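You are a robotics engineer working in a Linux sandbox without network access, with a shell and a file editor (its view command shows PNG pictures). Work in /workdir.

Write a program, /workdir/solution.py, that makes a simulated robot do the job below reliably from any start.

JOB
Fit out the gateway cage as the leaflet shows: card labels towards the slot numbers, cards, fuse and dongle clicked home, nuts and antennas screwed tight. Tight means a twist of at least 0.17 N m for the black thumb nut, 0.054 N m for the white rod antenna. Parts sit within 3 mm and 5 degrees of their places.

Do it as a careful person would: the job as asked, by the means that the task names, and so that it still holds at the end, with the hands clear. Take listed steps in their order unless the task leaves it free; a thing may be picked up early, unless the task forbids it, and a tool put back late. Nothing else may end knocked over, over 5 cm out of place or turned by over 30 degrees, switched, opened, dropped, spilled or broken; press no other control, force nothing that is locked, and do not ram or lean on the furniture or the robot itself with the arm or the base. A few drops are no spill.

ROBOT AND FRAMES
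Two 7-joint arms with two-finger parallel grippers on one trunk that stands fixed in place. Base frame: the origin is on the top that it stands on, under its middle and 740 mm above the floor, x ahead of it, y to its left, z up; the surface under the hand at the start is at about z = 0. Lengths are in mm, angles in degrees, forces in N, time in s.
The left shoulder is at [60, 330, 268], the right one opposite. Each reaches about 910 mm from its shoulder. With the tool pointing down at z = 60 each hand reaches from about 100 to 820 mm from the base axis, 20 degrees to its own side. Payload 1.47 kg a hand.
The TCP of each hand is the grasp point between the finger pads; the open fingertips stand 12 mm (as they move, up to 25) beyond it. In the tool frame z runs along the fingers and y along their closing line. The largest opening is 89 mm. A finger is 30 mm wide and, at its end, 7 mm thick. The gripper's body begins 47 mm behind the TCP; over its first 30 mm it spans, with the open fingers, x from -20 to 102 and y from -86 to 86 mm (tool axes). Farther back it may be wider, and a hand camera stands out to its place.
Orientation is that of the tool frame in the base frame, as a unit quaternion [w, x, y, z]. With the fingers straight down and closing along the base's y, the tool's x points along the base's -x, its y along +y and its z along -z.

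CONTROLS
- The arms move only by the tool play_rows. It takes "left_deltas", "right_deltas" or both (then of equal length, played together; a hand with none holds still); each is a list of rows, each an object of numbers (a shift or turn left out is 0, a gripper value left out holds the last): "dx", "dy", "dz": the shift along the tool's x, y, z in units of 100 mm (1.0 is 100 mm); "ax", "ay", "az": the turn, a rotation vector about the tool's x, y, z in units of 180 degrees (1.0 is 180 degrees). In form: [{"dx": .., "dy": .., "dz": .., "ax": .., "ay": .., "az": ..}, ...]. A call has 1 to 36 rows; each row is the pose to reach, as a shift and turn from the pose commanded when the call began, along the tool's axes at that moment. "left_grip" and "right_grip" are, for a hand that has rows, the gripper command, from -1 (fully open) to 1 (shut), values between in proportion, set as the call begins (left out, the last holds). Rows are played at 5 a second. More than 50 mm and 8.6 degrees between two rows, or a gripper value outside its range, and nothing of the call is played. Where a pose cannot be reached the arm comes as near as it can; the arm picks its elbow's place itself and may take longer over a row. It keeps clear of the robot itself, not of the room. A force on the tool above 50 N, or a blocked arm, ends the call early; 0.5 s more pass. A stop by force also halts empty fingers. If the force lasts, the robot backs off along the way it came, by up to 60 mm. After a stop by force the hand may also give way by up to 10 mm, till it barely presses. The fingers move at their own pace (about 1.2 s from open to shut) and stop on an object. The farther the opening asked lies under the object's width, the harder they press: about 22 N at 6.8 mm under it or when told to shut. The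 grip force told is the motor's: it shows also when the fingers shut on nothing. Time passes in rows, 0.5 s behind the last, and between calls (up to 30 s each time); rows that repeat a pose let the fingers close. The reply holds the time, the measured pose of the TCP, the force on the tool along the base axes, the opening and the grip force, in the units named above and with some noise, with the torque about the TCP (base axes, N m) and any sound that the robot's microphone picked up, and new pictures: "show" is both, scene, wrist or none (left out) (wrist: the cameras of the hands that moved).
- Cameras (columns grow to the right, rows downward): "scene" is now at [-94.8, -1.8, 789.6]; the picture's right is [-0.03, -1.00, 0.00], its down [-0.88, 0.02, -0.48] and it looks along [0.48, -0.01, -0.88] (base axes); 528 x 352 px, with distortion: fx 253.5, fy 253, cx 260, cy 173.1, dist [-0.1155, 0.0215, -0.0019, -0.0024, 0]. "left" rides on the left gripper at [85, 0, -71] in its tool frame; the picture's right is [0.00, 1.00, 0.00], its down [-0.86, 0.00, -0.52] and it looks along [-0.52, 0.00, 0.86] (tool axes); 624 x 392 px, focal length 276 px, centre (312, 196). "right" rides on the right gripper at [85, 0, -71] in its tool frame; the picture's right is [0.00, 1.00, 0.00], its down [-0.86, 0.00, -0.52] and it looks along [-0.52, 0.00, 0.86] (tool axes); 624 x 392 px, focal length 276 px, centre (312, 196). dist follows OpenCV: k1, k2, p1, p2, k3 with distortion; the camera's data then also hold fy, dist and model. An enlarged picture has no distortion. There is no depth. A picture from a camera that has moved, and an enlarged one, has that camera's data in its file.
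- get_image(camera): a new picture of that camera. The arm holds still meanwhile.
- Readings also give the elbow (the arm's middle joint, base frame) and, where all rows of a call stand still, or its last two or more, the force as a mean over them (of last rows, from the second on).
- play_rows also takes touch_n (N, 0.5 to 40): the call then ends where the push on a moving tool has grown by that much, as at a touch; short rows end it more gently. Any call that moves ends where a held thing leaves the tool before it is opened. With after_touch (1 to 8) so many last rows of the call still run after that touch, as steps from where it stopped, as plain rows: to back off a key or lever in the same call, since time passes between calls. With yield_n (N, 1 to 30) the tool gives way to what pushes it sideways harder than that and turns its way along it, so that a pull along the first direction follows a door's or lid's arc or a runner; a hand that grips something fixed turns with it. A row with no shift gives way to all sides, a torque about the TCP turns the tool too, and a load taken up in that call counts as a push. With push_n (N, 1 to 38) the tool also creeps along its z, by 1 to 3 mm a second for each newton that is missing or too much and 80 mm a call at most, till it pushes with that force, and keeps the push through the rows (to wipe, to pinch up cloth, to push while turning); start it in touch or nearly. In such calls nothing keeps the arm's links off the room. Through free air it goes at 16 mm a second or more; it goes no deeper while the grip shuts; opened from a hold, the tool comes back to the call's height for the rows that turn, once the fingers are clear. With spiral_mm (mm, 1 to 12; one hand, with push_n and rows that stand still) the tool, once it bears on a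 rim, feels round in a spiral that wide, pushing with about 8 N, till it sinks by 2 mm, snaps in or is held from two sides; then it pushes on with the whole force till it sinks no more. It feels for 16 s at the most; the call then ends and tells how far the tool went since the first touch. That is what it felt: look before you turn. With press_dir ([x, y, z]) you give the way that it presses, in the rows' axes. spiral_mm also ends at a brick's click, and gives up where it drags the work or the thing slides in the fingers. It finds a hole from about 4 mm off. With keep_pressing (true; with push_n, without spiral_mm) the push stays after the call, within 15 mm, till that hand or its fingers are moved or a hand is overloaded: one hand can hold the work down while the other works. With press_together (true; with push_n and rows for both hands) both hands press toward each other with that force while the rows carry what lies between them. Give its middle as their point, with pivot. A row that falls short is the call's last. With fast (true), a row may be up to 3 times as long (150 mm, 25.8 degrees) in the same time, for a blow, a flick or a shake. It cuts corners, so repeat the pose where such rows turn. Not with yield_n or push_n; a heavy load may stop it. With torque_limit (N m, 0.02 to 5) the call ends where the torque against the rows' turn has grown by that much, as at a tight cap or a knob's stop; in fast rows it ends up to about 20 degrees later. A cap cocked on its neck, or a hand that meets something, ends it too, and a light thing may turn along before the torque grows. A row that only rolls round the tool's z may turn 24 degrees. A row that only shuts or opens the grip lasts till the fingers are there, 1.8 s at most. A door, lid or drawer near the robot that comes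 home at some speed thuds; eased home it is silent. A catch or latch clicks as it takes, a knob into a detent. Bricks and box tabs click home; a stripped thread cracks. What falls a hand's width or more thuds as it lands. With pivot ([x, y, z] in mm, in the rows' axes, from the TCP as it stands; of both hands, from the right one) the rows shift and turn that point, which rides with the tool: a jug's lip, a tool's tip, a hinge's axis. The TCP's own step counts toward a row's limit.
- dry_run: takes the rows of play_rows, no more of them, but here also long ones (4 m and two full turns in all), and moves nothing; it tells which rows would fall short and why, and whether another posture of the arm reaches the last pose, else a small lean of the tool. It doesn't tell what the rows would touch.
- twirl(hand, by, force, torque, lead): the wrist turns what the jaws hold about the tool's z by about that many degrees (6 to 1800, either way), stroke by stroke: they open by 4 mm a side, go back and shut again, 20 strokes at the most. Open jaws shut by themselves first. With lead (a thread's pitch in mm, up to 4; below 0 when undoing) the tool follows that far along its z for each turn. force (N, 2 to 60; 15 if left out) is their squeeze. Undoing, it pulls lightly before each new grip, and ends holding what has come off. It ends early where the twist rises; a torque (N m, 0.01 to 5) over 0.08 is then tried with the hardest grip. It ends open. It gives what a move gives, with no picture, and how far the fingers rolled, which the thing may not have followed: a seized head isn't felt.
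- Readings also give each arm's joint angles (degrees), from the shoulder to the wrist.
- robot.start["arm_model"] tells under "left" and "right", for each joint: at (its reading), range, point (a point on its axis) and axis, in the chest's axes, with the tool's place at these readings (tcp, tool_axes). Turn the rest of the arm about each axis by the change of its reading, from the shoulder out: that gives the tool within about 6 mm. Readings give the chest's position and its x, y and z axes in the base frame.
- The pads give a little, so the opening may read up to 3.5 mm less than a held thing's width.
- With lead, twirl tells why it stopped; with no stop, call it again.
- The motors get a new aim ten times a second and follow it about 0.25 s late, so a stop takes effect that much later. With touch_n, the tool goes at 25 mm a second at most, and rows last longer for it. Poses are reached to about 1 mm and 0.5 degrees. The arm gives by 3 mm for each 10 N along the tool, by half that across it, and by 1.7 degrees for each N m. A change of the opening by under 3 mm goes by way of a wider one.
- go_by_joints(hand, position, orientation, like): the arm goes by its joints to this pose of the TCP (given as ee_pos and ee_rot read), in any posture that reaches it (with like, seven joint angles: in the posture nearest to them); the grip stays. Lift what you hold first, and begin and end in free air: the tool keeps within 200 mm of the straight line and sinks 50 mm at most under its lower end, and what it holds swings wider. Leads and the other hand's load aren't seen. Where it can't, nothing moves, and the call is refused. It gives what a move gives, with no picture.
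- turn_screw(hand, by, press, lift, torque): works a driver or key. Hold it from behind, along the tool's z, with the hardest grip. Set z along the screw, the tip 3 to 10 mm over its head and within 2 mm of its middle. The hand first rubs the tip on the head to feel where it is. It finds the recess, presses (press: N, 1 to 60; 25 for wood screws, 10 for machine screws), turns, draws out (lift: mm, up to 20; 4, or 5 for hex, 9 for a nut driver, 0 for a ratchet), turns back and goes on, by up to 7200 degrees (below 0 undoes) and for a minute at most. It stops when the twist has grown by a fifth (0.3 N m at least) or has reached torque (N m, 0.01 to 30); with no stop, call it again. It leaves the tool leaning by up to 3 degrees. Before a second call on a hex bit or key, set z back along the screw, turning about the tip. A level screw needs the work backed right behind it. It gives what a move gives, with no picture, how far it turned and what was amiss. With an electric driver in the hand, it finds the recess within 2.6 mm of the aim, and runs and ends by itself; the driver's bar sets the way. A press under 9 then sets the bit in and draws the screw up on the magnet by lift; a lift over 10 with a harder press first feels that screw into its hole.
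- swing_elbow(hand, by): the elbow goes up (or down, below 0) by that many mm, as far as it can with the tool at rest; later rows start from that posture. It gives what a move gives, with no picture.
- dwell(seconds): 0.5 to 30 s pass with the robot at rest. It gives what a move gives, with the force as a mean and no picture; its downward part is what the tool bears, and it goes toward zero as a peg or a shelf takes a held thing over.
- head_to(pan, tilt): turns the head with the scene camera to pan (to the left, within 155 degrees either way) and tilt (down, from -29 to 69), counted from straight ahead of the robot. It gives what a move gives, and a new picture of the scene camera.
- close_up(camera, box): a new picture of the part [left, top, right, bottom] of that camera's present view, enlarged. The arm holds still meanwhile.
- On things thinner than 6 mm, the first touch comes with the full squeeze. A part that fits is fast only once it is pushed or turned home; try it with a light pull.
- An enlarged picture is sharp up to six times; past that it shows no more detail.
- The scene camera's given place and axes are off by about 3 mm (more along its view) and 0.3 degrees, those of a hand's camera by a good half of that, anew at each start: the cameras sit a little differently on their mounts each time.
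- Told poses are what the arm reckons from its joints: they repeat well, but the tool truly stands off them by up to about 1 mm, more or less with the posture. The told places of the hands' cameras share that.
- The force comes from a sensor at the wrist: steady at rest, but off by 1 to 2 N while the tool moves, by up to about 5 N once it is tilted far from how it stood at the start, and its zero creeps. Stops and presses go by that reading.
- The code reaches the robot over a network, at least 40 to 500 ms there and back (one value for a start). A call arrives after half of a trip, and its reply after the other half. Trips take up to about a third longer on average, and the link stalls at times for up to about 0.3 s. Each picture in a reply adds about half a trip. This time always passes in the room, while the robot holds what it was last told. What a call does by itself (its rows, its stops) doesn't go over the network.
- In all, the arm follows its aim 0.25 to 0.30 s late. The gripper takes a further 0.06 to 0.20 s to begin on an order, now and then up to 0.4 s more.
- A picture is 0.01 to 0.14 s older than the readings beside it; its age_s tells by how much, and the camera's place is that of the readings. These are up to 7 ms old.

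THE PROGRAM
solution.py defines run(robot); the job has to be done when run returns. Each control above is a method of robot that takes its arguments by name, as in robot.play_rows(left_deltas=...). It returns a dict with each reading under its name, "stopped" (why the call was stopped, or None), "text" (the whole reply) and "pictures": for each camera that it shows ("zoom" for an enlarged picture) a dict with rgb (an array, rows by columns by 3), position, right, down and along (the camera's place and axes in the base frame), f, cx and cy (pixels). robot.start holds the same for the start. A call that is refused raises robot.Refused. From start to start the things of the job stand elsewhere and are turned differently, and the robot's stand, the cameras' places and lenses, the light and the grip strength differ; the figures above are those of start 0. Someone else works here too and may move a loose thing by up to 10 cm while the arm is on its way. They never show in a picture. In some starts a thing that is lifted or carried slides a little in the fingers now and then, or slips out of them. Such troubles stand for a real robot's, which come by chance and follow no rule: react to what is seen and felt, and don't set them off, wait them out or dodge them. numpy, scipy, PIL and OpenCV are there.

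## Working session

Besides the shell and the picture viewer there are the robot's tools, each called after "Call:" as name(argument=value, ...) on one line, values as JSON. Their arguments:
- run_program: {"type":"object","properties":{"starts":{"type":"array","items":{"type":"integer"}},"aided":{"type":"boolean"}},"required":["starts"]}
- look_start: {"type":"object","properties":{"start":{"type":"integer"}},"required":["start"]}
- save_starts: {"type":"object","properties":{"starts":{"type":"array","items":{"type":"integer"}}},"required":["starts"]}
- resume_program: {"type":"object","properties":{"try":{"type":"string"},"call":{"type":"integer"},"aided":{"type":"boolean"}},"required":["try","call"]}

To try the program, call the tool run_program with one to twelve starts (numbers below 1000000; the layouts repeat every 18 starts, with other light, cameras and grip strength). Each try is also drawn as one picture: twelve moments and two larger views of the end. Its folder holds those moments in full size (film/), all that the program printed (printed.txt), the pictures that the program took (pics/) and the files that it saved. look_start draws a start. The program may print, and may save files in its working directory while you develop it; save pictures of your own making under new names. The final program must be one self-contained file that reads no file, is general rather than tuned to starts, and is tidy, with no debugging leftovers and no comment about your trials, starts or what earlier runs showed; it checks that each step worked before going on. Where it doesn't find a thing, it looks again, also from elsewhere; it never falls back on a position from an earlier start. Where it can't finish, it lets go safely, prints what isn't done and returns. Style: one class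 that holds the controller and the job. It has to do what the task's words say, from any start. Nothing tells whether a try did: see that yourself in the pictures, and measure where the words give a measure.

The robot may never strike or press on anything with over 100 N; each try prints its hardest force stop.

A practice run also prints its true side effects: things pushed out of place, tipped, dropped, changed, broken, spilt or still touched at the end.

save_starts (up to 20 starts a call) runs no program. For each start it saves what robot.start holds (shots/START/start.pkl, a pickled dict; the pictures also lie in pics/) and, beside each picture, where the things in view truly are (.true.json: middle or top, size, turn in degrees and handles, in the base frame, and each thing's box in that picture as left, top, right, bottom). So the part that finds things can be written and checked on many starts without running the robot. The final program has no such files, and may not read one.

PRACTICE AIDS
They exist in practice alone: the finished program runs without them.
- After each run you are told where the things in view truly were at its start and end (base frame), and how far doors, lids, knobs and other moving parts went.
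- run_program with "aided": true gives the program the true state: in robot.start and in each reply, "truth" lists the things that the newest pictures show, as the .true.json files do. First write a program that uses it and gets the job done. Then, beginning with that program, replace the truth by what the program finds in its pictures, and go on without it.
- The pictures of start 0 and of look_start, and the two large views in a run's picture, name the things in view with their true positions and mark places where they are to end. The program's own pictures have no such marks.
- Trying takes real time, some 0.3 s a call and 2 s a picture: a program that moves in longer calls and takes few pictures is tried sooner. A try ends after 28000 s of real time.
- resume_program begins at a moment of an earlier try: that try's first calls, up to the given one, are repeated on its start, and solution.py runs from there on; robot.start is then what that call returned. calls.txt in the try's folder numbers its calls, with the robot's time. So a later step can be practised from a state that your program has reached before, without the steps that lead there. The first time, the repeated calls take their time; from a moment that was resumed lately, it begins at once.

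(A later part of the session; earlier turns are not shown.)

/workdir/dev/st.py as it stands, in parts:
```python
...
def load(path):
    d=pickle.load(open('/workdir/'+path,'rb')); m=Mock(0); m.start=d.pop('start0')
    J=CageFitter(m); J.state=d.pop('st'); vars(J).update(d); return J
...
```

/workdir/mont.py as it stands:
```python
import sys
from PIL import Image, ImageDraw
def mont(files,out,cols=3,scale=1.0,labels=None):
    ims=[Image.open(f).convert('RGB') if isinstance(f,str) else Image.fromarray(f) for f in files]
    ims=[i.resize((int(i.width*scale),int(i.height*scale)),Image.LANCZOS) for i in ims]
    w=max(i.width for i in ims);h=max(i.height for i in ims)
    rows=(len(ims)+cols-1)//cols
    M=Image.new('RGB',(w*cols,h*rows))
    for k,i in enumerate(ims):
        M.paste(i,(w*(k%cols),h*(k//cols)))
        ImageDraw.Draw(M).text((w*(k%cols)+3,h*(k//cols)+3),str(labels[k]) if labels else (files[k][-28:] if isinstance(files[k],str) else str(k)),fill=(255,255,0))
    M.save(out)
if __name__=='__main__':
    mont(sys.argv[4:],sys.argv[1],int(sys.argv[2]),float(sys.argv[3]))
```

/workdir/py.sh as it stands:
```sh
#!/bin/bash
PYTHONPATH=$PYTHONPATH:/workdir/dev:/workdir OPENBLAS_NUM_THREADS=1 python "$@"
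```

```bash
cd /workdir; cat src/20_motion.py; cat lg.sh; W=210 ./lg.sh 021_start0 385 442
```

```text
    # ------------------------------------------------------------ controller

    def call(self, control, **arguments):
        """Calls a control, keeps its readings and notices when a held thing clicks or is gone."""
        reply = getattr(self.robot, control)(**arguments)
        self.state = {**self.state, **reply}
        for hand, held in self.held.items():
            if held and "snap" in str(reply.get("heard")):
                held.thing.clicked = True
            if held and self.opening(hand) < EMPTY:
                self.held[hand], thing = None, held.thing
                fall = shift(z=-np.arange(0, 400, 2)) @ self.tool(hand) @ held.mount
                thing.pose = fall[np.argmax(gap(moved(fall, thing.shape.opaque), self.surroundings(thing)) < -1)]
                raise RuntimeError(f"the {thing.name} slipped out of the fingers")
        return reply

    def tool(self, hand):
        w, x, y, z = self.state[hand + "_ee_rot"]
        pose = shift(*self.state[hand + "_ee_pos"])
        pose[:3, :3] = Rotation.from_quat([x, y, z, w]).as_matrix()
        return pose

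    def joints(self, hand):
        return np.array(self.state[hand + "_joint angles"], float)

    def opening(self, hand):
        return float(np.clip(self.state[hand + "_gripper_width"], 0, WIDE_OPEN))

    def force(self, hand):
        return np.array(self.state[hand + "_wrist_force"], float)

    def play(self, hand, steps, opening=None, **options):
        """Plays steps (shift, rotation vector in radians) from the commanded pose."""
        scale = [100, 100, 100, np.pi, np.pi, np.pi]
        options[hand + "_deltas"] = [dict(zip(("dx", "dy", "dz", "ax", "ay", "az"), step.tolist()))
                                     for step in np.asarray(steps) / scale]
        if opening is not None:
            options[hand + "_grip"] = float(np.clip(1 - 2 * opening / WIDE_OPEN, -1, 1))
        return self.call("play_rows", **options)

    def glide(self, hand, goal, pace=35.0, rest=0, **options):
        """Moves the tool in a straight line, pace mm a row, then stands still for rest rows."""
        step = untwist(inv(self.tool(hand)) @ goal)
        count = max(1, np.ceil(norm(step[:3]) / pace), np.ceil(np.degrees(norm(step[3:])) / 7))
        count = int(min(count, 36 - rest))
        shares = np.minimum(np.arange(1, count + rest + 1) / count, 1)
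        return self.play(hand, shares[:, None] * step, **options)

    def settle(self, hand, goal):
        """Takes out what is left of the way to a pose in free air."""
        for _ in range(2):
            if max(apart(self.tool(hand), goal)) > 0.6:
                self.glide(hand, self.tool(hand) @ twist(0.7 * untwist(inv(self.tool(hand)) @ goal)), rest=1, touch_n=6)

    def insist(self, reply):
        if reply["stopped"]:
            raise RuntimeError(f"a move was stopped: {reply['stopped']}")

    def grip(self, hand, opening):
        return self.play(hand, np.zeros((2, 6)), opening)

    # ------------------------------------------------------------ arm postures and paths

    def link_poses(self, hand, joints):
        """Poses of the seven links and of the tool."""
        arm = self.arms[hand]
        pose, poses = shift(*arm.shoulder), []
        for i, axis in enumerate(JOINT_AXES):
            pose = pose @ shift(*JOINT_OFFSETS[i]) @ turn(axis, arm.signs[i] * joints[..., i])
            poses.append(pose)
        return poses + [pose @ FLANGE_TO_TCP]

    def postures(self, hand, goals):
        """Joint angles and their strain for tool poses, for several elbow places and both ways of the wrist."""
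        arm = self.arms[hand]
        swivel = np.radians([0, *np.outer([15, 35, 60, 90, 20, 30, 42, 55, 70, 85], SIDES).flat])
        flip = np.repeat([1, -1], [9, 12])
        flange = (goals @ inv(FLANGE_TO_TCP))[..., None, :3, :]
        upper, fore, (out, _, up) = JOINT_OFFSETS[2] + JOINT_OFFSETS[3], JOINT_OFFSETS[4], JOINT_OFFSETS[6]
        straight = np.arctan2(upper[X], upper[Z]) - np.arctan2(fore[X], fore[Z])
        hub = flange[..., 3] - up * flange[..., Z] - arm.shoulder + np.zeros((len(swivel), 3))
        wrist = hub
        for _ in range(12):
            bend = (dot(wrist, wrist) - upper @ upper - fore @ fore) / (2 * norm(upper) * norm(fore))
            q4 = np.arccos(np.clip(bend, -1, 1)) + straight
            ahead = upper[X] + fore[X] * np.cos(q4) + fore[Z] * np.sin(q4)
            above = upper[Z] - fore[X] * np.sin(q4) + fore[Z] * np.cos(q4)
            level = wrist[..., X] ** 2 + wrist[..., Y] ** 2 - (ahead * np.sin(swivel)) ** 2
            radius = np.sqrt(np.maximum(level, 0))
            q1 = np.arctan2(wrist[..., Y], wrist[..., X]) - np.arctan2(ahead * np.sin(swivel), radius)
            q2 = np.arctan2(radius, wrist[..., Z]) - np.arctan2(ahead * np.cos(swivel), above)
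            rows = [flange[..., i, :3] for i in (X, Y, Z)]
            for axis, angle in zip(JOINT_AXES, (q1, q2, swivel, q4)):
                i, j, cos, sin = (axis + 1) % 3, (axis + 2) % 3, np.cos(angle)[..., None], np.sin(angle)[..., None]
                rows[i], rows[j] = cos * rows[i] + sin * rows[j], cos * rows[j] - sin * rows[i]
            q7 = np.arctan2(flip * rows[Z][..., Y], -flip * rows[Z][..., X])
            offset = np.cos(q7)[..., None] * flange[..., X] - np.sin(q7)[..., None] * flange[..., Y]
            miss = hub - out * offset - wrist
            wrist = wrist + 0.8 * miss
        q5 = np.arctan2(flip * rows[Y][..., Z], flip * rows[X][..., Z])
        q6 = flip * np.arccos(np.clip(rows[Z][..., Z], -1, 1))
        joints = np.degrees(np.stack(np.broadcast_arrays(q1, q2, swivel, q4, q5, q6, q7), -1)) * arm.signs
        joints = (joints + 180) % 360 - 180
        spare = np.minimum(joints - arm.limits[:, 0], arm.limits[:, 1] - joints).min(-1)
        strain = (20 * swivel ** 2 + 0.02 * np.maximum(35 - spare, 0) ** 2 + 2 * q5 ** 2
                  + 0.03 * np.maximum(joints[..., 3] - 140, 0) ** 2
                  + 150 * np.maximum(0.6 - abs(np.sin(q6)), 0) ** 2)
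        usable = ((norm(miss) < 1) & (level > 60 ** 2) & (spare > 7) & (abs(np.sin(q6)) > 0.25)
                  & (abs(joints[..., 0]) < 150) & (joints[..., 3] > 40))
        return joints, np.where(usable, strain, np.inf)

    def load_boxes(self, hand):
        """The hand with what it holds, in the tool's frame."""
        held = self.held[hand]
        own = hand_boxes(self.opening(hand))
        return joined([own, moved(held.mount, held.thing.shape.solid)]) if held else own

    def arm_boxes(self, hand, joints=None, load=None):
        """Boxes of the links and of the loaded hand, as they stand now unless told otherwise."""
        poses = self.link_poses(hand, self.joints(hand) if joints is None else joints)
        return (joined([moved(pose, link) for pose, link in zip(poses, LINKS[hand])]),
                moved(poses[-1], self.load_boxes(hand) if load is None else load))

    def surroundings(self, *without, part="solid"):
        """Boxes of the room, the robot's stand and every known thing that no hand holds."""
        skipped = list(without) + [held.thing for held in self.held.values() if held]
        return joined([self.room] + [moved(thing.pose, getattr(thing.shape, part)) for thing in self.things
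                                     if thing.pose is not None and not any(thing is s for s in skipped)])

    def leeway(self, hand, joints, load, obstacles):
        """Room to spare for the links and for the loaded hand in each posture."""
        links, tool = self.arm_boxes(hand, joints, load)
        for_links = np.minimum(gap(links[:, 2:], obstacles), gap(links[:, 7:], links[:, :3]) + 10) - 12
        return for_links, np.minimum(gap(tool, obstacles), gap(tool, links[:, :7]) - 5)

    def airspace(self, hand, other_joints=None):
        """What an arm keeps clear of on its way: the room, the other arm and all that may stand on the table."""
        return joined([self.surroundings(), CLUTTER, *self.arm_boxes(OTHER[hand], other_joints)])

    def options(self, hand, chains, penalty=0.0, load=None, obstacles=None, most=1500):
        """Yields, best first, the chains of tool poses that the arm can follow in one posture.

        The hand has to be in free air at a chain's first pose, the links at all of them.
        Unless obstacles are given, the other arm is taken to be parked.
        """
        load = self.load_boxes(hand) if load is None else load
        obstacles = self.airspace(hand, PARKED[OTHER[hand]]) if obstacles is None else obstacles
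        joints, strain = self.postures(hand, chains)
        for k in range(1, chains.shape[1]):
            steps = sum(abs(joints[:, k - 1, :, None, i] - joints[:, k, None, :, i]) for i in (0, 2, 4, 6))
            rows, nearest = np.arange(len(chains))[:, None], (steps + strain[:, k, None]).argmin(-1)
            joints[:, k], strain[:, k] = joints[rows, k, nearest], strain[rows, k, nearest]
        way = abs(joints[:, 0] - self.joints(hand)).max(-1)
        cost = strain.max(1) + 0.04 * way + np.reshape(penalty, (-1, 1))
        cost[(abs(np.diff(joints, axis=1)) > 70).any((1, 3))] = np.inf
        order = np.argsort(cost, axis=None)[:min(np.isfinite(cost).sum(), most)]
        for first in range(0, len(order), 30):
            chain, branch = np.unravel_index(order[first:first + 30], cost.shape)
            tried = joints[chain, :, branch]
            for_links, for_hand = (room.reshape(tried.shape[:2]) for room in
                                   self.leeway(hand, tried.reshape(-1, 7), load, obstacles))
            for k in np.flatnonzero((for_links.min(1) > 0) & (for_hand[:, 0] > 5)):
                yield Record(hand=hand, index=chain[k], poses=chains[chain[k]], joints=tried[k],
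                             cost=cost[chain[k], branch[k]])

    def route(self, hand, goal):
        """Postures on a free way to the goal posture, each reached by plain joint motion, or None."""
        start, load, obstacles = self.joints(hand), self.load_boxes(hand), self.airspace(hand)
        ends = np.array([start, goal])
        ends_links, ends_hand = self.leeway(hand, ends, load, obstacles)

        def free(a, b):
            joints = np.linspace(a, b, int(abs(a - b).max() / 3) + 3)
            path = self.link_poses(hand, joints)[-1][:, :3, 3]
            if (norm(path - np.linspace(path[0], path[-1], len(path))).max() > 180
                    or path[:, Z].min() < min(path[0, Z], path[-1, Z]) - 40):
                return False
            for_links, for_hand = self.leeway(hand, joints, load, obstacles)
            from_ends = abs(joints[:, None] - ends).max(-1)
            return ((for_links > np.minimum((ends_links - 4 + 0.1 * from_ends).min(1), 0)).all()
                    and (for_hand > np.minimum((np.minimum(ends_hand - 3, 6) + 0.3 * from_ends).min(1), 20)).all())

        if free(start, goal):
            return [goal]
        lifted, strain = self.postures(hand, shift(z=np.array([50, 110, 180]))[:, None] @ self.link_poses(hand, ends)[-1])
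        nearest = np.argmin(abs(lifted - ends[:, None]).sum(-1) + strain, -1)
        lifted = np.take_along_axis(lifted, nearest[..., None, None], 2).reshape(-1, 7)
        line = np.linspace(start, goal, 5)
        raised = np.vstack([line + share * (PARKED[hand] - line) * [0, 1, 1, 1, 1, 1, 0] for share in (0.15, 0.35, 0.7)])
        blends = self.random.dirichlet([1, 1, 0.8], 40) @ np.array([start, goal, PARKED[hand]])
        blends[10:] += self.random.normal(0, 15, (30, 7))
        limits = self.arms[hand].limits + [6, -6]
        nodes = np.vstack([ends, np.clip(np.vstack([lifted, raised, PARKED[hand], blends]), *limits.T)])
        usable = np.minimum(*self.leeway(hand, nodes, load, obstacles)) > 2
        nodes = nodes[usable | (np.arange(len(nodes)) < 2)]
        lengths, checked = norm(nodes[:, None] - nodes) + 40, set()
        for _ in range(500):
            before = dijkstra(lengths, indices=0, return_predecessors=True)[1]
            if before[1] < 0:
                break
            path = [1]
            while path[0]:
                path.insert(0, before[path[0]])
            for leg in zip(path, path[1:]):
                if leg not in checked and not free(*nodes[list(leg)]):
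                    lengths[leg] = lengths[leg[::-1]] = np.inf
                    break
                checked.add(leg)
            else:
                return list(nodes[path[1:]])
        return None

    def travel(self, hand, goal, tries=3):
        """Brings the arm into a posture through free air; tells whether there was a way."""
        route = self.route(hand, goal)
        try:
            for joints in route or []:
                pose = self.link_poses(hand, joints)[-1]
                x, y, z, w = Rotation.from_matrix(pose[:3, :3]).as_quat().tolist()
                self.insist(self.call("go_by_joints", hand=hand, position=pose[:3, 3].tolist(),
                                      orientation=[w, x, y, z], like=joints.tolist()))
        except self.robot.Refused:
            between = self.random.dirichlet([4, 2, 1]) @ np.array([self.joints(hand), goal, PARKED[hand]])
            if tries and min(self.leeway(hand, between[None], self.load_boxes(hand), self.airspace(hand))) > 10:
                self.travel(hand, between, 0)
            return tries > 0 and self.travel(hand, goal, tries - 1)
        return route is not None

    def take_up(self, options):
        """Travels to the start of the best of the options that there is a way to, and gives it, or None."""
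        for option in itertools.islice(options, 0, 40, 8):
            if self.travel(option.hand, option.joints[0]):
                return option
        return None

    def park(self, hand):
        """Takes an arm out of the way, the other one first if that blocks it."""
        def retire(arm):
            self.rise(arm)
            return self.travel(arm, np.append(PARKED[arm][:6], np.clip(self.joints(arm)[6], -60, 60)))

        parked = abs(self.joints(hand) - PARKED[hand])[:6].max() < 8
        if not (parked or retire(hand) or retire(OTHER[hand]) and retire(hand)):
            raise RuntimeError(f"the {hand} arm can't get out of the way")

    def rise(self, hand):
        """Lifts the hand and its load straight up, over all that stands on the table."""
        missing = CRUISE - lowest_point(moved(self.tool(hand), self.load_boxes(hand)))
        if missing > 12:
            self.insist(self.glide(hand, shift(z=missing) @ self.tool(hand), pace=15))
#!/bin/bash
# lg.sh RUN [from [to]] : compact log
awk -v a=${2:-0} -v b=${3:-99999} '($1+0>=a && $1+0<=b)' /workdir/runs/$1/log.txt | sed -E 's/ +/ /g; s/\[ /[/g; s/ \]/]/g; s/-?0\. /0 /g; s/\. ([0-9-])/ \1/g; s/-?0\.\]/0]/g; s/\[0 0 0 0 0 0\]//; s/ Tz -?0\.0[0-9]?//; s/\{\}//; s/ \| *$//; s/(left|right)_grip.: (-?[0-9]\.[0-9]{1,2})[0-9]*/g\2/; s/ \. play//' | tr -d "'" | cut -c1-${W:-230}
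385 669 . go_b l [-16 5 -4 115 18 73 -54.]  @ [491.5 411.6 200.4] F [0.3 0 -0.4] w 37.8 0.0
388 672 . go_b l [-1 -21 -1 145 -5 45 -91.]  @ [454.7 352.1 210.2] F [0.3 0.2 -0.1] w 38.2 0.1
390 674 JUDGE yellow card of slot 3 2 merit 0.89 score 0.94 n 575 at [488 350.3 49.7] up 1.00 fc 20 moved [0.2 -0.5 -0.2 -0.3 0.1 0.1]
390 674 PICK yellow card of slot 3 40 left cost 20 w 30.0 44.0 [0 0 6.] [0 0 -1.] [-2.8 3.4 0 135.4 0.3 41.5 -49.8]
391 678 l  {g0.01} @ [454.8 352.3 210.2] F [0.1 -0.2 0] w 44.5 0.0
392 680 . go_b l [-6 -3 3 131 0 52 -50]  @ [488.1 350.9 164.3] F [0 0.2 -0.1] w 44.5 0.1
393 682 l [0.4 -0.3 25.4 0.1 0.2 -0.1] {touch_n: 8} @ [488.1 350.7 138.7] F [-0.1 0.2 -0.3] w 44.1 0.1
395 683 JUDGE yellow card of slot 3 3 merit 0.80 score 0.92 n 915 at [488.2 350.5 49.9] up 1.00 fc 20 moved [0 -0.2 0.2 -0.1 0.1 0]
395 683 JUDGE yellow card of slot 3 1 merit 0.77 score 0.93 n 337 at [488.3 350.7 49.8] up 1.00 fc 20 moved [0.1 -0.3 -0.1 0.2 0.1 0.1]
396 685 l [-0.1 -0.8 7.9 0 -0.1 -0.3] {touch_n: 8} @ [489.1 351 130.8] F [0 0.3 -0.1] w 44.5 0.1
397 688 l [-0.6 0.2 26.8 0 -0.1 0.2] {touch_n: 5} @ [488.1 350.8 104.] F [0 0.2 -0.2] w 44.5 0.0
398 690 l  {g1.0} @ [488.1 350.8 104.3] F [-0.5 0 0.4] w 30.0 21.4
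399 691 l [-0.1 0.2 -20 0 0 0] {touch_n: 4} @ [487.3 351.5 104.3] F [0.2 0.8 -3.] w 30.0 21.6 | row 3 (left hand): TOUCH 
400 692 l [1.1 -0.1 0 0 0 0.2] {touch_n: 8} @ [488.4 350.5 104.5] F [0.1 0.4 -3.2] w 30.0 21.9 Tz 0.11
401 695 r  {g1.0} @ [262.1 -424.5 665.1] F [-0.2 0.4 0.1] w 0.0 17.0
402 699 . go_b r [20 21 6 97 -16 72 -49.]  @ [559.2 -151 178.] F [-0.2 0.3 0.3] w 0.0 16.3
403 701 . go_b r [66 29 -1 92 -10 41 -63.]  @ [358.4 272.2 179.] F [-0.7 0.2 -0.2] w 0.0 16.7
404 708 r [0.2 0.8 149.9 -0.1 0.1 0.1] {touch_n: 6} @ [395.5 309 38.2] F [-0.5 -0.1 -0.5] w 0.0 17.2
405 710 r [0 -5.6 13.8 -0.2 0 -0.1] {touch_n: 5} @ [395.2 309.1 28.6] F [-0.6 -0.2 0.9] w 0.0 16.3 | row 8 (right hand): TOUCH 
406 713 l [-0.7 0.2 -39.7 -0.1 0 -0.2] {touch_n: 30} @ [485.3 351.7 135.4] F [-0.9 3.3 -21.5] w 30.8 22.0 Tz -0.18
407 717 r [0 0 -150 0 0 0]  @ [358.3 272.4 169.2] F [-0.5 0 0.1] w 0.0 17.3
408 718 . go_b r [34 9 1 86 -8 64 -61.]  @ [569.7 -4.5 394.8] F [-0.4 0.3 0.6] w 0.0 17.3
409 721 . go_b r [-23 -32 -1 72 -1 115 -59.]  @ [262.1 -424.6 665.4] F [-0.2 0.3 0.2] w 0.0 17.0
410 723 SAY the yellow card of slot 3 slipped out of the fingers
410 723 DUMP cpu 103
410 723 PART yellow card of slot 3
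411 725 . go_b l [-1 3 7 119 -8 63 -50]  @ [513.1 307.4 189.7] F [0 0.1 -0.1] w 0.0 16.3
414 729 . go_b l [-29 -15 0 142 38 57 -15.]  @ [435 416.5 192.1] F [0 0.2 -0.1] w 0.0 15.9
416 730 JUDGE yellow card of slot 3 2 merit 0.72 score 0.77 n 866 at [492.1 360.1 49.7] up 1.00 fc 20 moved [4.5 -10.9 -0.8 3.6 0.1 0.6]
416 730 PICK yellow card of slot 3 40 left cost 20 w 30.0 44.0 [0 0 6.] [0 0 -1.] [-5.4 6.2 0 131.1 3.8 45.7 -54.]
417 734 l  {g0.01} @ [436.3 415.7 191.4] F [0 0.1 0] w 44.5 0.0
418 736 . go_b l [-17 1 11 127 3 56 -54.]  @ [496.7 365.2 164.1] F [0 -0.1 -0.1] w 44.5 0.1
419 738 l [-0.1 -1.2 25.3 -0.1 0.1 -0.2] {touch_n: 8} @ [495.9 364.5 138.5] F [0.3 -0.1 0] w 44.5 0.1
421 739 JUDGE yellow card of slot 3 3 merit 0.72 score 0.79 n 1218 at [492.1 360.3 49.8] up 1.00 fc 20 moved [0.1 -0.2 0 0 0 -0.1]
421 739 JUDGE yellow card of slot 3 1 merit 0.75 score 0.90 n 356 at [492.3 360.5 49.8] up 1.00 fc 20 moved [0 -0.3 0 0.1 0 0]
422 741 l [0 -1.2 7.5 -0.2 0 -0.1] {touch_n: 8} @ [496.4 364.9 131.4] F [-0.3 0.1 0.2] w 44.5 0.0
423 744 l [0 -0.1 27.6 0.2 0 0.1] {touch_n: 5} @ [495 363.5 102.8] F [-0.1 0.2 0] w 44.5 0.0
424 745 l [0.1 0.1 -1 0.2 0 -0.1]  @ [495.1 363.2 104.3] F [0.2 0.3 -0.1] w 44.5 0.0
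425 747 l  {g1.0} @ [494.9 363.2 104.2] F [-0.3 0 0.5] w 30.0 21.8
426 748 l [0.1 1.4 -20 0 0 0] {touch_n: 4} @ [494.3 363.5 104.4] F [0.4 0.7 -3.] w 30.0 22.2 | row 3 (left hand): TOUCH 
427 749 l [0.6 -0.2 0.2 -0.2 -0.2 0.1] {touch_n: 8} @ [494.9 362.9 104.5] F [-0.6 2.2 -3.1] w 30.0 22.2
428 752 r  {g1.0} @ [262.3 -424.5 665.1] F [-0.3 0.4 0.2] w 0.0 16.9
429 754 . go_b r [1 6 11 81 -4 91 -50]  @ [557.9 -241.3 408.2] F [0.1 0.4 -0.1] w 0.0 16.9
430 757 . go_b r [63 33 2 86 -12 43 -63.]  @ [373.5 287.1 179.2] F [0.1 0.2 0.3] w 0.0 16.6
431 764 r [0.4 0.7 150.1 -0.1 0.1 -0.3] {touch_n: 6} @ [410.8 323.9 38.5] F [-0.2 0.3 0.2] w 0.0 16.7
432 766 r [0.2 -5.8 14 -0.1 0.1 0.1] {touch_n: 5} @ [410.2 323.8 28.5] F [-0.5 -0.4 1.] w 0.0 16.9 | row 8 (right hand): TOUCH 
433 769 l [-0.5 2.5 -39.5 -0.3 0 -0.1] {touch_n: 30} @ [492.3 363.7 135.2] F [-0.5 3 -21.4] w 30.8 21.9
434 773 r [0 0 -150 0 0 0]  @ [373 286.7 169.2] F [-0.2 0.1 -0.2] w 0.0 16.7
435 774 . go_b r [32 11 3 82 -9 66 -60]  @ [581.1 -3.1 399.5] F [-0.1 0.3 0.1] w 0.0 16.8
436 777 . go_b r [-23 -32 -1 73 -1 114 -59.]  @ [262.1 -425.2 664.8] F [-0.1 0.3 0.3] w 0.0 17.1
437 779 l [0.5 5 -82.5 0 0 0]  @ [495.9 363.9 227.8] F [0.8 0.4 -3.4] w 31.6 22.2
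439 780 HOLD yellow card of slot 3 score 0.43 n 313 fc 20 [-0.3 -0.1 6.4 0.3 -11.6 -8.4]
439 780 SAY the yellow card of slot 3 has to be grasped anew
440 784 SAY the yellow card of slot 3 slipped out of the fingers
440 784 DUMP cpu 109
440 784 PART yellow card of slot 3
441 786 . go_b l [6 -32 0 72 1 115 -61.]  @ [280.7 299.6 665.8] F [0.2 0.3 0.2] w 0.0 16.8
442 788 . go_b r [26 18 2 89 23 94 -56.]  @ [436.8 -17 266.3] F [-0.2 0 0.5] w 0.0 16.6
```

```bash
cd /workdir; ls runs/021_start0/dbg | sed -n 1,400p | awk -F_ '$1+0>=380 && $1+0<=440' ; cat src/06_things.py; python - <<'E'
import json
for n in (0,9):
    t=json.load(open(f'/workdir/shots/{n}/pics/000_scene.true.json')) if False else None
import glob
print(glob.glob('/workdir/shots/0/**',recursive=True))
E
```

```text
0383_j1_bla.jpg
0390_j2_yel.jpg
0395_j1_yel.jpg
0395_j3_yel.jpg
0416_j2_yel.jpg
0421_j1_yel.jpg
0421_j3_yel.jpg
0439_hold_yel.jpg


SLOTS = -51.0 + 24 * np.arange(7)
CAGE_TOP = 78.0
STUDS = ((-114.5, -47.0), (114.5, -47.0))
SOCKET_Y = 40.0
SIDES = (-1, 1)
GUIDES = [(-111.5, -104), (-64.2, -54.1), (96.1, 111.5)] + [(x + 3.1, x + 20.9) for x in SLOTS[:-1]]
CAGE = model(4, *[block("metal", (s * 111.5, s * 118.3), 61.5, (2.9, CAGE_TOP)) for s in SIDES],
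             *[block("metal", 111.5, (s * 50.6, s * 58.2), (2.9, CAGE_TOP)) for s in SIDES],
             *[rod("metal", 2.4, (CAGE_TOP, 101.6), *stud) for stud in STUDS],
             block("metal", 111.5, 61.1, (1.5, 2.9)), block("green", (-64.9, 106.9), 44.6, (9, 10.4)),
             *[block("red", span, (s * 46.3, s * 50.6), (77.9, CAGE_TOP), solid=False)
               for s in SIDES for span in GUIDES],
             *[block("white", (x + s * 1.55, x + s * 4.25), 38.8, (16.5, 16.6), solid=False)
               for s in SIDES for x in SLOTS])


def card(colour, board, *fittings):
    """A card; its origin is the middle of the underside of its plate, its label is towards -y."""
    return model(2, block(colour, 11.5, 55.9, (0, 2.4)), block(colour, 6.2, 15, (0, 20), rounded=2),
                 block(board, 0.8, 50, (-68.1, 0)), block("gold", (0.85, 0.9), 35.7, (-67.7, -62), solid=False),
                 *fittings)


AERIAL_SOCKET = (rod("gold", 4.8, (2.4, 5.5), y=SOCKET_Y), rod("gold", 2.8, (4, 10.8), y=SOCKET_Y),
                 rod("gold", 1.9, (11, 12.5), y=SOCKET_Y))
SHAPES = {
    "cage": CAGE,
    "tray": model(6, *[block("grey", (s * 117.5, s * 120), 125, (0, 9)) for s in SIDES],
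                  *[block("grey", 120, (s * 122.5, s * 125), (0, 9)) for s in SIDES],
                  block("grey", 117.5, 122.5, (0, 4)),
                  *[block("grey", 93.3, wall, (4, 34)) for wall in ((-2, 5.7), (98.7, 106.5))]),
    "fan": model(2, block("metal", 11.5, 56, (0, 2.4)), block("metal", 6.1, 15, (0, 19.8), rounded=2),
                 block("black", 10.6, 49.9, (-68, 0))),
    "filter": model(2, block("white", 4.6, 15, (-4, 20), rounded=1.5), block("white", 4.6, 50, (-68, -0.5))),
    "red card": card("red", "green", rod("black", 6.9, (2.4, 12.3), y=SOCKET_Y)),
    "green card": card("green", "green", *[rod("white", 1.65, (2.4, 3), x, y, solid=False)
                                           for x in (-4, 4) for y in (28, 36, 44)]),
    "yellow card": card("yellow", "olive", *AERIAL_SOCKET),
    "black card": card("black", "blue", block("white", 4.6, (SOCKET_Y - 8.3, SOCKET_Y + 8.3), (2.4, 11.5))),
    "blue card": card("blue", "blue", block("white", 8, (32, 46), (2.4, 3.4))),
    "orange card": card("orange", "olive", *AERIAL_SOCKET),
    "lock bar": model(2, block("metal", 121.7, 7.2, (0, 8.6)),
                      *[rod("metal", 2.7, (8.5, 8.6), x, solid=False) for x, _ in STUDS]),
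    "nut": model(1.5, rod("black", 11.85, (5, 18)), rod("black", 3.3, (17.9, 18), solid=False), rod("black", 7.3, (0, 5))),
    "fuse": model(1.5, rod("brown", 7, (11.1, 32.8)), rod("brown", 6, (33, 34)), rod("metal", 3, (0.4, 11))),
    "dongle": model(1.5, block("purple", 4.5, 9, (9.2, 44), rounded=1.5), block("metal", 2.3, 6, (0, 9.2))),
    "antenna": model(1.5, rod("white", 6.3, (10, 61.8)), rod("white", 5, (62, 64)), rod("gold", 6.3, (0.6, 10))),
}
LEAFLET = model(8, block("white", (0, 308), 210, (-3, 0)), block(None, (60, 308), 210, (-40, -3)))
LEAFLET_SLOPE = 54.0
ROUND = ("nut", "fuse", "antenna")
LEVEL = ("cage", "tray")
UNLATCHED = ("fan", "filter", "lock bar")
SMALL = ("dongle",) + ROUND
TIGHT = {"nut": 0.17, "antenna": 0.054}
PITCH = {"nut": 0.8, "antenna": 0.7}
# How high over its seat a part first meets it; cards, fan and filter have the depth of the cage.
ENTRY = {"lock bar": 21.2, "nut": 12.6, "fuse": 10.0, "dongle": 9.1, "antenna": 7.0}
CAGE_DEPTH = 68.1
['/workdir/shots/0/', '/workdir/shots/0/start.pkl', '/workdir/shots/0/pics', '/workdir/shots/0/pics/000_scene.png', '/workdir/shots/0/pics/000_left.json', '/workdir/shots/0/pics/000_left.png', '/workdir/shots/0/pics/000_scene.json', '/workdir/shots/0/pics/000_scene.true.json', '/workdir/shots/0/pics/000_right.true.json', '/workdir/shots/0/pics/000_right.png', '/workdir/shots/0/pics/000_left.true.json', '/workdir/shots/0/pics/000_right.json']
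```

```bash
cd /workdir; cat dev/evl.py; cat dev/around.py; python mont.py v/a.png 2 1 runs/021_start0/dbg/0390_j2_yel.jpg runs/021_start0/dbg/0416_j2_yel.jpg runs/021_start0/dbg/0439_hold_yel.jpg; ./py.sh dev/around.py 021_start0 488 350 20 0 395 90
```

```text
import sys; sys.path.insert(0,'/workdir/dev')
from pv import *
import glob
def loadev(f,anyc=None):
    e=pickle.load(open(f,'rb')); V=[]
    for d in e['views']:
        rgb=cv2.imdecode(d['png'],1); v=make_view(dict(rgb=rgb,f=d['f'],cx=d['cx'],cy=d['cy']),d['pose'],d['gains'],d['blockers']); v.rgb=rgb; v.gains=d['gains']; V.append(v)
    e['V']=V; return Record(**e)
def evs(run): return sorted(glob.glob(f'/workdir/runs/{run}/ev/*.pkl'),key=os.path.getmtime)
"""around.py RUN x y z [lo hi]: crops of all pictures of a run that show a point"""
from evl import *
run=sys.argv[1]; P=np.array([float(x) for x in sys.argv[2:5]]); lo,hi=(int(x) for x in sys.argv[5:7]); R=float(sys.argv[7]) if len(sys.argv)>7 else 110
ims=[]
for f in sorted(glob.glob(f'/workdir/runs/{run}/pics/*.json'),key=lambda f:int(os.path.basename(f).split('_')[0])):
    n=int(os.path.basename(f).split('_')[0])
    if 'true' in f or not lo<=n<=hi: continue
    p=json.load(open(f)); l=placed(inv(camera_pose(p)),P[None])[0]
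    if l[2]<30: continue
    uv=np.array([p['cx'],p['cy']])+p['f']*l[:2]/l[2]; im=np.array(Image.open(f[:-4]+'png').convert('RGB'))
    if (uv>10).all() and (uv<np.array(im.shape[1::-1])-10).all():
        s=150/(R*p['f']/l[2]); c=cv2.warpAffine(im,np.array([[s,0,150-s*uv[0]],[0,s,150-s*uv[1]]]),(300,300),flags=cv2.INTER_CUBIC)
        c=(255*(c/255.)**.75).astype(np.uint8); cv2.putText(c,str(n),(3,14),0,.5,(255,255,0)); ims.append(c)
save(ims[:20],5,'/workdir/v/b.png')
```

```bash
cd /workdir; ls -la v/a.png v/b.png
```

```text
-rw-r--r-- 1 agent agent 1271843 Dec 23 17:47 v/a.png
-rw-r--r-- 1 agent agent 1616441 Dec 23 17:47 v/b.png
```

View /workdir/v/b.png

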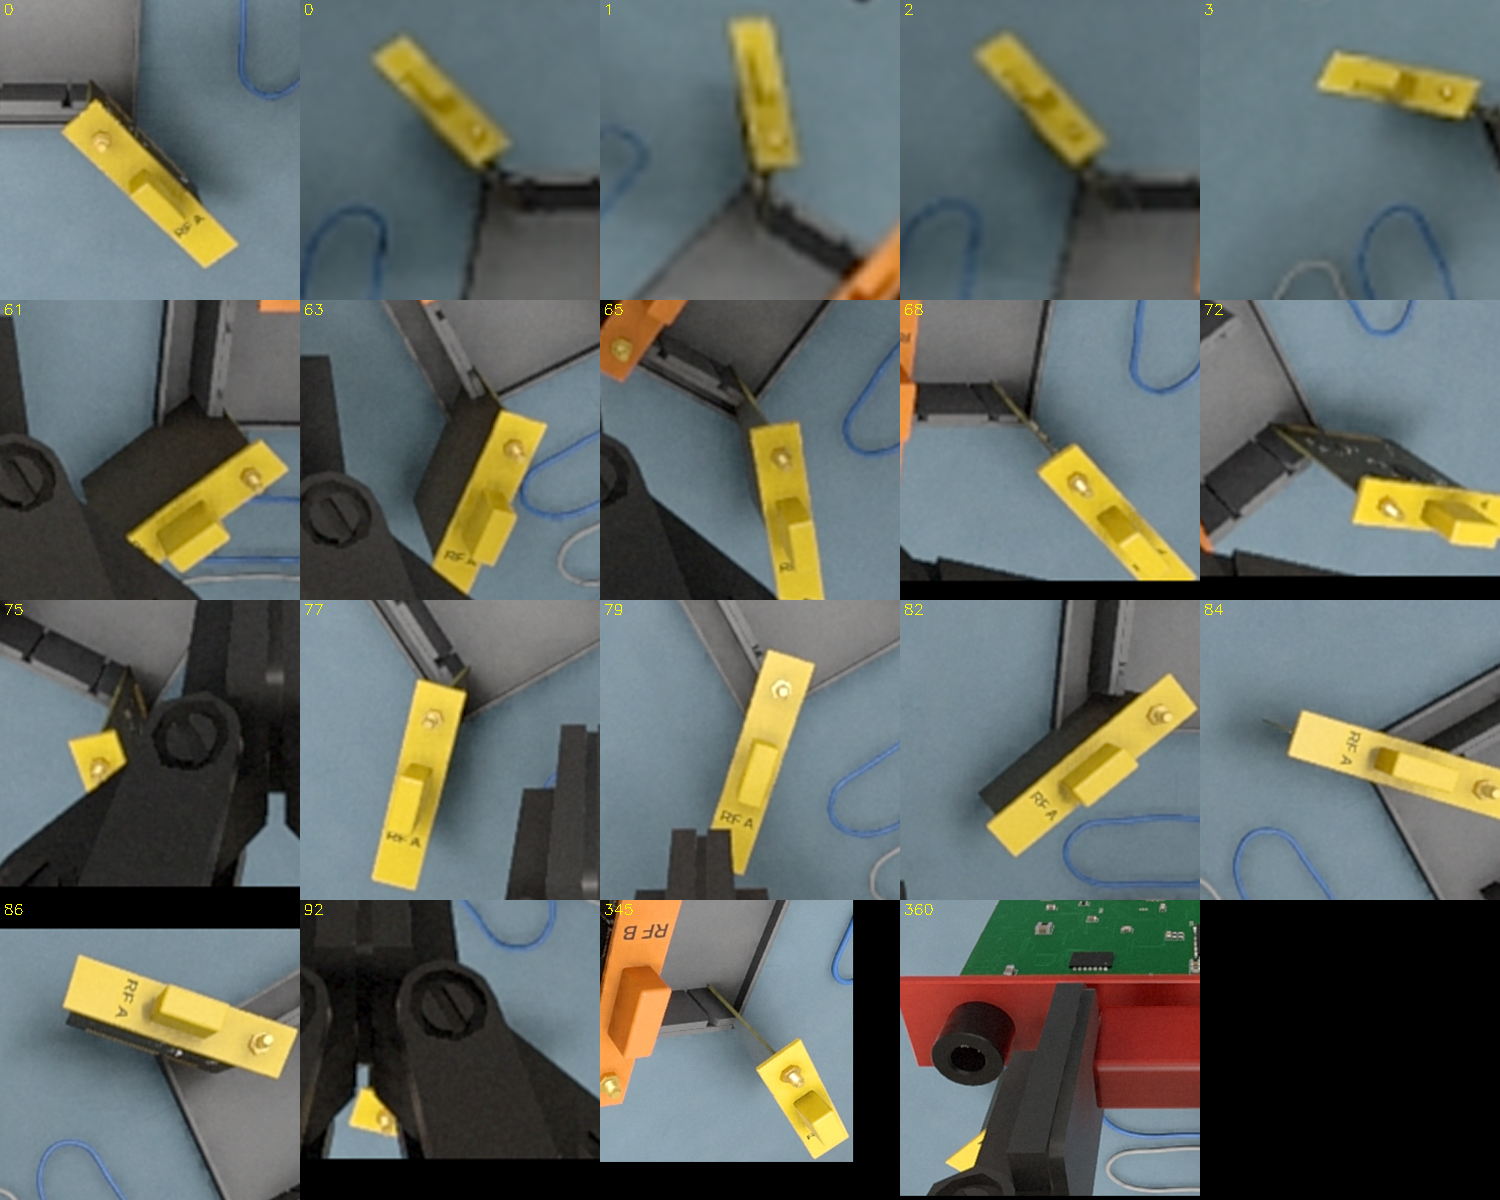

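```bash
cd /workdir; cat mk.py res.sh; cat dev/debug.py; ls dev; cat dev/exp.py | head -40
```

```text
import glob,sys
s=''.join(open(f).read() for f in sorted(glob.glob('/workdir/src/*.py')))
if 'final' not in sys.argv:
    s=s.replace('import functools','import os; os.environ["OPENBLAS_NUM_THREADS"]="1"\nimport functools',1)+open('/workdir/dev/debug.py').read()
    if len(sys.argv)>1 and sys.argv[1]!='-': s=s.replace('RESUME = None','RESUME = %r'%('/workdir/'+sys.argv[1]))
    if len(sys.argv)>2: s=s.replace('EXP = None','EXP = %r'%open(sys.argv[2]).read())
open('/workdir/solution.py','w').write(s); compile(s,'solution.py','exec'); print(len(s.split('\n')),'lines')
#!/bin/bash
# res.sh RUN N [exp] : build for resume at state N, print the call number
python mk.py runs/$1/state$(printf %04d $2).pkl $3
echo call $(( $2 - $(awk -v n=$2 '$1<=n && /REFUSED/' runs/$1/log.txt | wc -l) ))


# ======== development only
import os, pickle, time, traceback
cv2.setNumThreads(1)
np.set_printoptions(precision=1, suppress=True, linewidth=200)
DEG = np.array([1, 1, 1, 57.3, 57.3, 57.3])
def _overlay(v, shape, pose, others):
    im = (255 * (v.rgb / 255.) ** .8).astype(np.uint8)
    i, P, m = outline(shape, pose, v.eye, joined([others, v.blockers]))
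    for u in project(v, placed(pose, P))[0]:
        if abs(u).max() < 3000: cv2.circle(im, (int(u[0] * 16), int(u[1] * 16)), 12, (255, 0, 255), -1, cv2.LINE_AA, 4)
    return im
class Debug(CageFitter):
    n = 0
    def log(s, *a):
        with open('log.txt', 'a') as f: print(s.n, '%.0f' % s.state['time'], *a, file=f)
    def say(s, t):
        s.log('SAY', t)
        if str(t).startswith(('not done', 'the cage is fitted')): print(str(t)[:60])
    def call(s, control, **k):
        s.n += 1
        try: r = super().call(control, **k)
        except s.robot.Refused as e: s.log('REFUSED', control, np.round(k.get('like', 0)), str(e)[:40]); raise
        h = k.get('hand') or ('left' if 'left_deltas' in k else 'right' if 'right_deltas' in k else None)
        extra = [l for l in r['text'].split('\n') if l and not l.startswith(('time', 'left_', 'right_', 'chest', 'head', 'left joints allow', 'right joints allow')) and l != r['stopped']]
        if h:
            a = {x: y for x, y in k.items() if x not in ('hand', 'position', 'orientation', 'like', 'press_dir') and 'deltas' not in x}
            d = np.array(list(k[h + '_deltas'][-1].values())) * [100, 100, 100, 180, 180, 180] if control == 'play_rows' else s.joints(h).round()
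            s.log(' .', control[:4], h[0], d, a, '@', s.tool(h)[:3, 3], 'F', s.force(h), 'w', s.state[h + '_gripper_width'], s.state[h + '_finger_force'], 'Tz', s.state[h + '_torque'][2], '|', (r['stopped'] or '').split('; the comm')[0].replace('the force on the tool changed by as much as was asked', 'TOUCH').replace('stopped in ', ''), extra or '')
        if TORQUE and control == 'twirl' and 'torque asked' in str(r['stopped']) and s.now.name in ('nut 2', 'antenna of slot 7'):
            def T(d, **k):
                q = CageFitter.call(s, 'play_rows', show='wrist', **{h + '_deltas': [{'az': d / 180}] * 3}, **k); s.n += 1
                near = [t for t in q['truth'] if s.now.kind in t['name'] and norm(np.array(t['centre'][:2]) - s.tool(h)[:2, 3]) < 10]
                return '%.0f:%s:%.2f%s' % (np.degrees(np.arctan2(s.tool(h)[1, 0], s.tool(h)[0, 0])), near[0]['yaw'] if near else '?', q[h + '_torque'][2], q.get('heard', ''))
            curve = [T(0), T(0, **{h + '_grip': 1})] + [T(2) for i in range(12)]
            s.log('CURVE', s.now.name, *curve)
        elif any('ound' in l for l in extra): s.log(' .', control, extra)
        return r
    def view_of(s, shot):
        v = super().view_of(shot); v.rgb = shot.picture['rgb']; v.gains = s.arms[shot.hand].gains; return v
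    def event(s, tag, thing, views, **k):
        V = [dict(png=cv2.imencode('.png', v.rgb)[1], f=v.f, cx=v.centre[0] + .5, cy=v.centre[1] + .5, pose=v.pose, gains=v.gains, blockers=v.blockers) for v in views]
        os.makedirs('ev', exist_ok=True)
        pickle.dump(dict(kind=thing.kind, views=V, others=s.surroundings(thing, part='opaque'), **k), open('ev/%04d_%s%d.pkl' % (s.n, tag, len(V)), 'wb'))
    def draw(s, tag, views, thing, pose):
        os.makedirs('dbg', exist_ok=True)
        if views: cv2.imwrite('dbg/%04d_%s_%s.jpg' % (s.n, tag, thing.kind[:3]), np.hstack([_overlay(v, thing.shape, pose, s.surroundings(thing, part='opaque')) for v in views[-3:]])[..., ::-1])
    def judge(s, thing, views, slack, scales):
        f = thing.facing; r = super().judge(thing, views, slack, scales)
        if thing.kind != 'cage' or r.score < .55: s.event('J', thing, views, prior=thing.pose, pose=r.pose, slack=slack, scales=scales)
        s.log('JUDGE', thing.name, len(views), 'merit %.2f score %.2f n %d' % (r.merit, r.score, r.total), 'at', placed(r.pose, thing.shape.centre[None])[0], 'up %.2f' % r.pose[2, 2], 'fc %.0f' % thing.facing, 'moved', untwist(inv(thing.pose) @ r.pose) * DEG)
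        s.draw('j%d' % len(views), views, thing, r.pose); return r
    def check_hold(s, hand):
        held = s.held[hand]; m = held.mount
        try: super().check_hold(hand)
        finally:
          if hasattr(held, 'view') and s.held[hand]:
            s.event('H', held.thing, [held.view], prior=s.tool(hand) @ m, pose=s.tool(hand) @ held.mount, tool=s.tool(hand), width=held.width)
            r = fit(held.thing.shape, s.tool(hand) @ held.mount, evidence(held.thing.shape, [held.view]), s.surroundings(part='opaque'), (.001,) * 6, (.2,), 1500)
            s.log('HOLD', held.thing.name, 'score %.2f n %d fc %.0f' % (r.score, r.total, held.thing.facing), untwist(shift(z=-16) @ held.mount @ inv(m) @ shift(z=16)) * DEG); s.draw('hold', [held.view], held.thing, r.pose)
    def calibrate(s, hand):
        super().calibrate(hand); s.log('CAL', hand, (untwist(s.arms[hand].camera_error) * DEG * 10), s.cage.pose[:3, 3])
    def dump(s):
        d = {k: v for k, v in vars(s).items() if k not in ('robot', 'state') and not callable(v)}
        d['start0'] = s.robot.start; d['st'] = {k: v for k, v in s.state.items() if k != 'pictures'}
        pickle.dump(d, open('state%04d.pkl' % s.n, 'wb')); s.log('DUMP cpu %.0f' % time.process_time())
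    def fit_part(s, thing):
        s.now = thing; s.dump(); s.log('PART', thing.name); return super().fit_part(thing)
    def press(s, hand, force, **k):
        r = super().press(hand, force, **k); s.off(hand); return r
    def lower(s, hand, height, **k):
        r = super().lower(hand, height, **k); s.off(hand); return r
    def off(s, h):
        t = s.held[h].thing; t.pose = s.tool(h) @ s.held[h].mount
        s.log('  OFF', untwist(inv(s.nearest_seat(t)) @ t.pose) * DEG)
    def pick_options(s, thing):
        o = super().pick_options(thing)
        s.log('PICK', thing.name, len(o), *([o[0].hand, 'cost %.0f' % o[0].cost, 'w', o[0].grasp.width, o[0].grasp.opening, (o[0].grasp.pose @ shift(z=fingertip(o[0].grasp.width)))[:3, 3], o[0].grasp.pose[:3, 2], o[0].joints[1]] if o else []))
        return o
RESUME = None
TORQUE = True
EXP = None
def run(robot):
    if RESUME:
        d = pickle.load(open(RESUME, 'rb')); now = dict(robot.start); robot.start.update(d.pop('start0'))
        job = Debug(robot); job.state = {**d.pop('st'), **now}; vars(job).update(d)
        job.take_stock = lambda: None
        fresh = Debug(robot)
        for t, u in zip(job.things, fresh.things): vars(t).update({**vars(u), **{k: v for k, v in vars(t).items() if k not in ('seat', 'entry') and (k != 'shape' or t.kind == 'cage')}})
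    else: job = Debug(robot)
    try: exec(EXP, {**globals(), 'job': job, 's': job}) if EXP else job.work()
    except BaseException: job.log(traceback.format_exc()); print(traceback.format_exc()[-300:])
    job.dump()
around.py
base.py
carve.py
carve2.py
debug.py
e1.py
e2.py
ed.py
evl.py
kin.py
lib0.py
lib1.py
mkdata.py
mkgt.py
mock.py
mock2.py
pv.py
st.py
t10.py
t11.py
t12.py
t13.py
t14.py
t15.py
t16.py
t2.py
t3.py
t4.py
t5.py
t6.py
t7.py
t8.py
t9.py
vu.py
why.py
x1.py
x2.py
x3.pycat: dev/exp.py: No such file or directory
```

```bash
cd /workdir; for n in 1 8 10 12 13 14 15; do echo "=== $n"; grep -E "SAY|CURVE|REFUSED" runs/021_start$n/log.txt | grep -v "is fitted" | cut -c1-260 ; done
```

```text
=== 1
817 1468 CURVE nut 2 -107:3.0:-0.01 -107:3.0:0.05 -109:2.0:0.09 -111:1.0:0.22 -113:-1.0:0.16 -115:-3.0:0.19 -117:-5.0:0.23 -119:-6.0:0.28 -121:-8.0:0.29 -123:-10.0:0.21 -125:-11.0:0.23 -127:-13.0:0.20 -129:-14.0:0.44 -131:-16.0:0.28
1049 2078 CURVE antenna of slot 7 -161:-51.0:0.01 -161:-51.0:-0.07 -163:-53.0:0.10 -165:-55.0:0.09 -167:-57.0:0.07 -169:-59.0:0.10 -171:-61.0:0.08 -172:-61.0:0.22 -175:-61.0:0.21 -176:-61.0:0.19 -179:-61.0:0.19 179:-61.0:0.16 177:-61.0:0.16 175:-61.0:0.15
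=== 8
775 1606 CURVE nut 2 31:53.0:0.01 31:53.0:0.00 29:52.0:0.10 27:50.0:0.29 26:48.0:0.24 23:47.0:0.23 21:45.0:0.15 20:43.0:0.11 18:42.0:0.18 16:40.0:0.27 14:39.0:0.27 12:37.0:0.29 10:35.0:0.32 8:34.0:0.25
1159 2559 CURVE antenna of slot 7 11:100.0:0.00 11:100.0:0.00 9:99.0:0.07 7:97.0:0.07 5:95.0:0.08 3:93.0:0.08 1:91.0:0.09 -1:89.0:0.14 -3:89.0:0.11 -5:89.0:0.02 -7:89.0:0.08 -9:89.0:0.07 -11:89.0:0.07 -13:89.0:0.10
=== 10
618 1226 SAY the green card of slot 5 slipped out of the fingers
619 1227 SAY a move was stopped: stopped in row 1 (left hand): the held thing left the tool; the commanded pose is now the measured one
857 1946 CURVE nut 2 164:-174.0:0.00 164:-174.0:-0.02 162:-174.0:0.18 161:-175.0:0.20 159:-177.0:0.21 157:-179.0:0.14 155:180.0:0.20 152:178.0:0.23 151:176.0:0.37 149:174.0:0.33 147:174.0:0.25 145:173.0:0.34 143:173.0:0.30 141:172.0:0.27
923 2068 SAY the dongle slipped out of the fingers
924 2069 SAY a move was stopped: stopped in row 1 (left hand): the held thing left the tool; the commanded pose is now the measured one
966 2146 SAY the dongle doesn't sit in its place
1118 2703 CURVE antenna of slot 7 -155:?:-0.01 -155:?:-0.06 -157:?:0.07 -158:?:0.07 -161:?:0.07 -163:?:0.08 -164:?:0.14 -166:?:0.18 -168:?:0.16 -170:?:0.15 -173:?:0.14 -175:?:0.12 -176:?:0.11 -179:?:0.09
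=== 12
838 1884 CURVE nut 2 -72:130.0:0.00 -72:130.0:-0.03 -74:128.0:0.17 -76:126.0:0.13 -78:125.0:0.08 -80:123.0:0.16 -82:121.0:0.24 -84:120.0:0.21 -86:118.0:0.23 -88:116.0:0.24 -90:115.0:0.31 -92:113.0:0.24 -94:111.0:0.29 -96:110.0:0.37
1062 2565 CURVE antenna of slot 7 -162:-53.0:-0.01 -162:-53.0:-0.06 -164:-55.0:0.07 -166:-57.0:0.07 -168:-59.0:0.07 -170:-61.0:0.07 -171:-62.0:0.15 -174:-62.0:0.10 -176:-62.0:0.15 -178:-62.0:0.15 -180:-62.0:0.11 178:-62.0:0.12 176:-62.0:0.09 175:-62.0:0.09
=== 13
254 426 REFUSED go_by_joints [ 13. -22.   3.  99. -18.  79. -10.] it found no way there; nothing moved
257 434 REFUSED go_by_joints [  61.   19.  -20.  144.  -18.  -50. -107.] it found no way there; nothing moved
259 437 REFUSED go_by_joints [  61.   19.  -20.  144.  -18.  -50. -107.] it found no way there; nothing moved
757 1186 SAY the nut 1 slipped out of the fingers
886 1680 CURVE nut 2 65:132.0:-0.03 65:132.0:0.03 63:131.0:0.11 61:131.0:0.39 59:130.0:0.20 57:129.0:0.32 55:128.0:0.29 53:128.0:0.30 51:128.0:0.16 50:128.0:0.13 47:127.0:0.25 45:127.0:0.25 43:127.0:0.12 41:127.0:0.23
972 1808 SAY the dongle doesn't sit in its place
1078 2120 SAY the antenna of slot 7 slipped out of the fingers
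1079 2121 SAY a move was stopped: stopped in row 1 (right hand): the held thing left the tool; the commanded pose is now the measured one
1152 2366 CURVE antenna of slot 7 -39:?:-0.02 -39:?:-0.02 -40:?:0.07 -42:?:0.07 -44:?:0.06 -46:?:0.15 -48:?:0.17 -50:?:0.17 -52:?:0.16 -54:?:0.16 -56:?:0.14 -58:?:0.13 -60:?:0.11 -62:?:0.11
=== 14
282 440 SAY the green card of slot 2 slipped out of the fingers
283 441 SAY a move was stopped: stopped in row 1 (right hand): the held thing left the tool; the commanded pose is now the measured one
385 583 SAY the black card of slot 4 has moved
435 648 SAY the black card of slot 4 slipped out of the fingers
674 986 REFUSED go_by_joints [ 45.  -3.   8. 128.   6.  23.  53.] it found no way there; nothing moved
978 1714 CURVE nut 2 147:123.0:-0.02 147:123.0:0.02 145:121.0:0.09 143:120.0:0.15 141:118.0:0.14 139:117.0:0.16 137:115.0:0.14 135:113.0:0.24 133:112.0:0.28 131:110.0:0.24 129:108.0:0.16 127:106.0:0.33 125:105.0:0.31 123:103.0:0.22
1202 2324 CURVE antenna of slot 7 -132:?:0.00 -132:?:-0.06 -134:?:0.09 -135:?:0.08 -137:?:0.09 -140:?:0.09 -141:?:0.16 -144:?:0.18 -145:?:0.17 -147:?:0.16 -149:?:0.15 -151:?:0.16 -153:?:0.12 -155:?:0.12
=== 15
311 499 REFUSED go_by_joints [ 58.  16.   0. 111.  24.  34. -80.] it found no way there; nothing moved
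312 499 REFUSED go_by_joints [ 32.  -5. -12. 119.  62.  -2. -67.] it found no way there; nothing moved
313 499 REFUSED go_by_joints [ 58.  16.   0. 111.  24.  34. -80.] it found no way there; nothing moved
314 499 REFUSED go_by_joints [ 41.   2.  -5. 110.  38.  27. -66.] it found no way there; nothing moved
315 499 REFUSED go_by_joints [ 58.  16.   0. 111.  24.  34. -80.] it found no way there; nothing moved
829 1594 CURVE nut 2 60:127.0:0.01 60:127.0:0.02 59:126.0:0.21 57:124.0:0.20 55:122.0:0.26 53:121.0:0.22 51:119.0:0.06 49:117.0:0.18 47:116.0:0.20 45:114.0:0.30 43:112.0:0.18 41:110.0:0.33 39:109.0:0.25 37:107.0:0.32
1043 2177 CURVE antenna of slot 7 -97:?:-0.03 -97:?:-0.05 -99:?:0.07 -101:?:0.06 -103:?:0.06 -105:?:0.06 -107:?:0.14 -109:?:0.14 -111:?:0.14 -113:?:0.12 -115:?:0.12 -117:?:0.10 -119:?:0.10 -121:?:0.06
```

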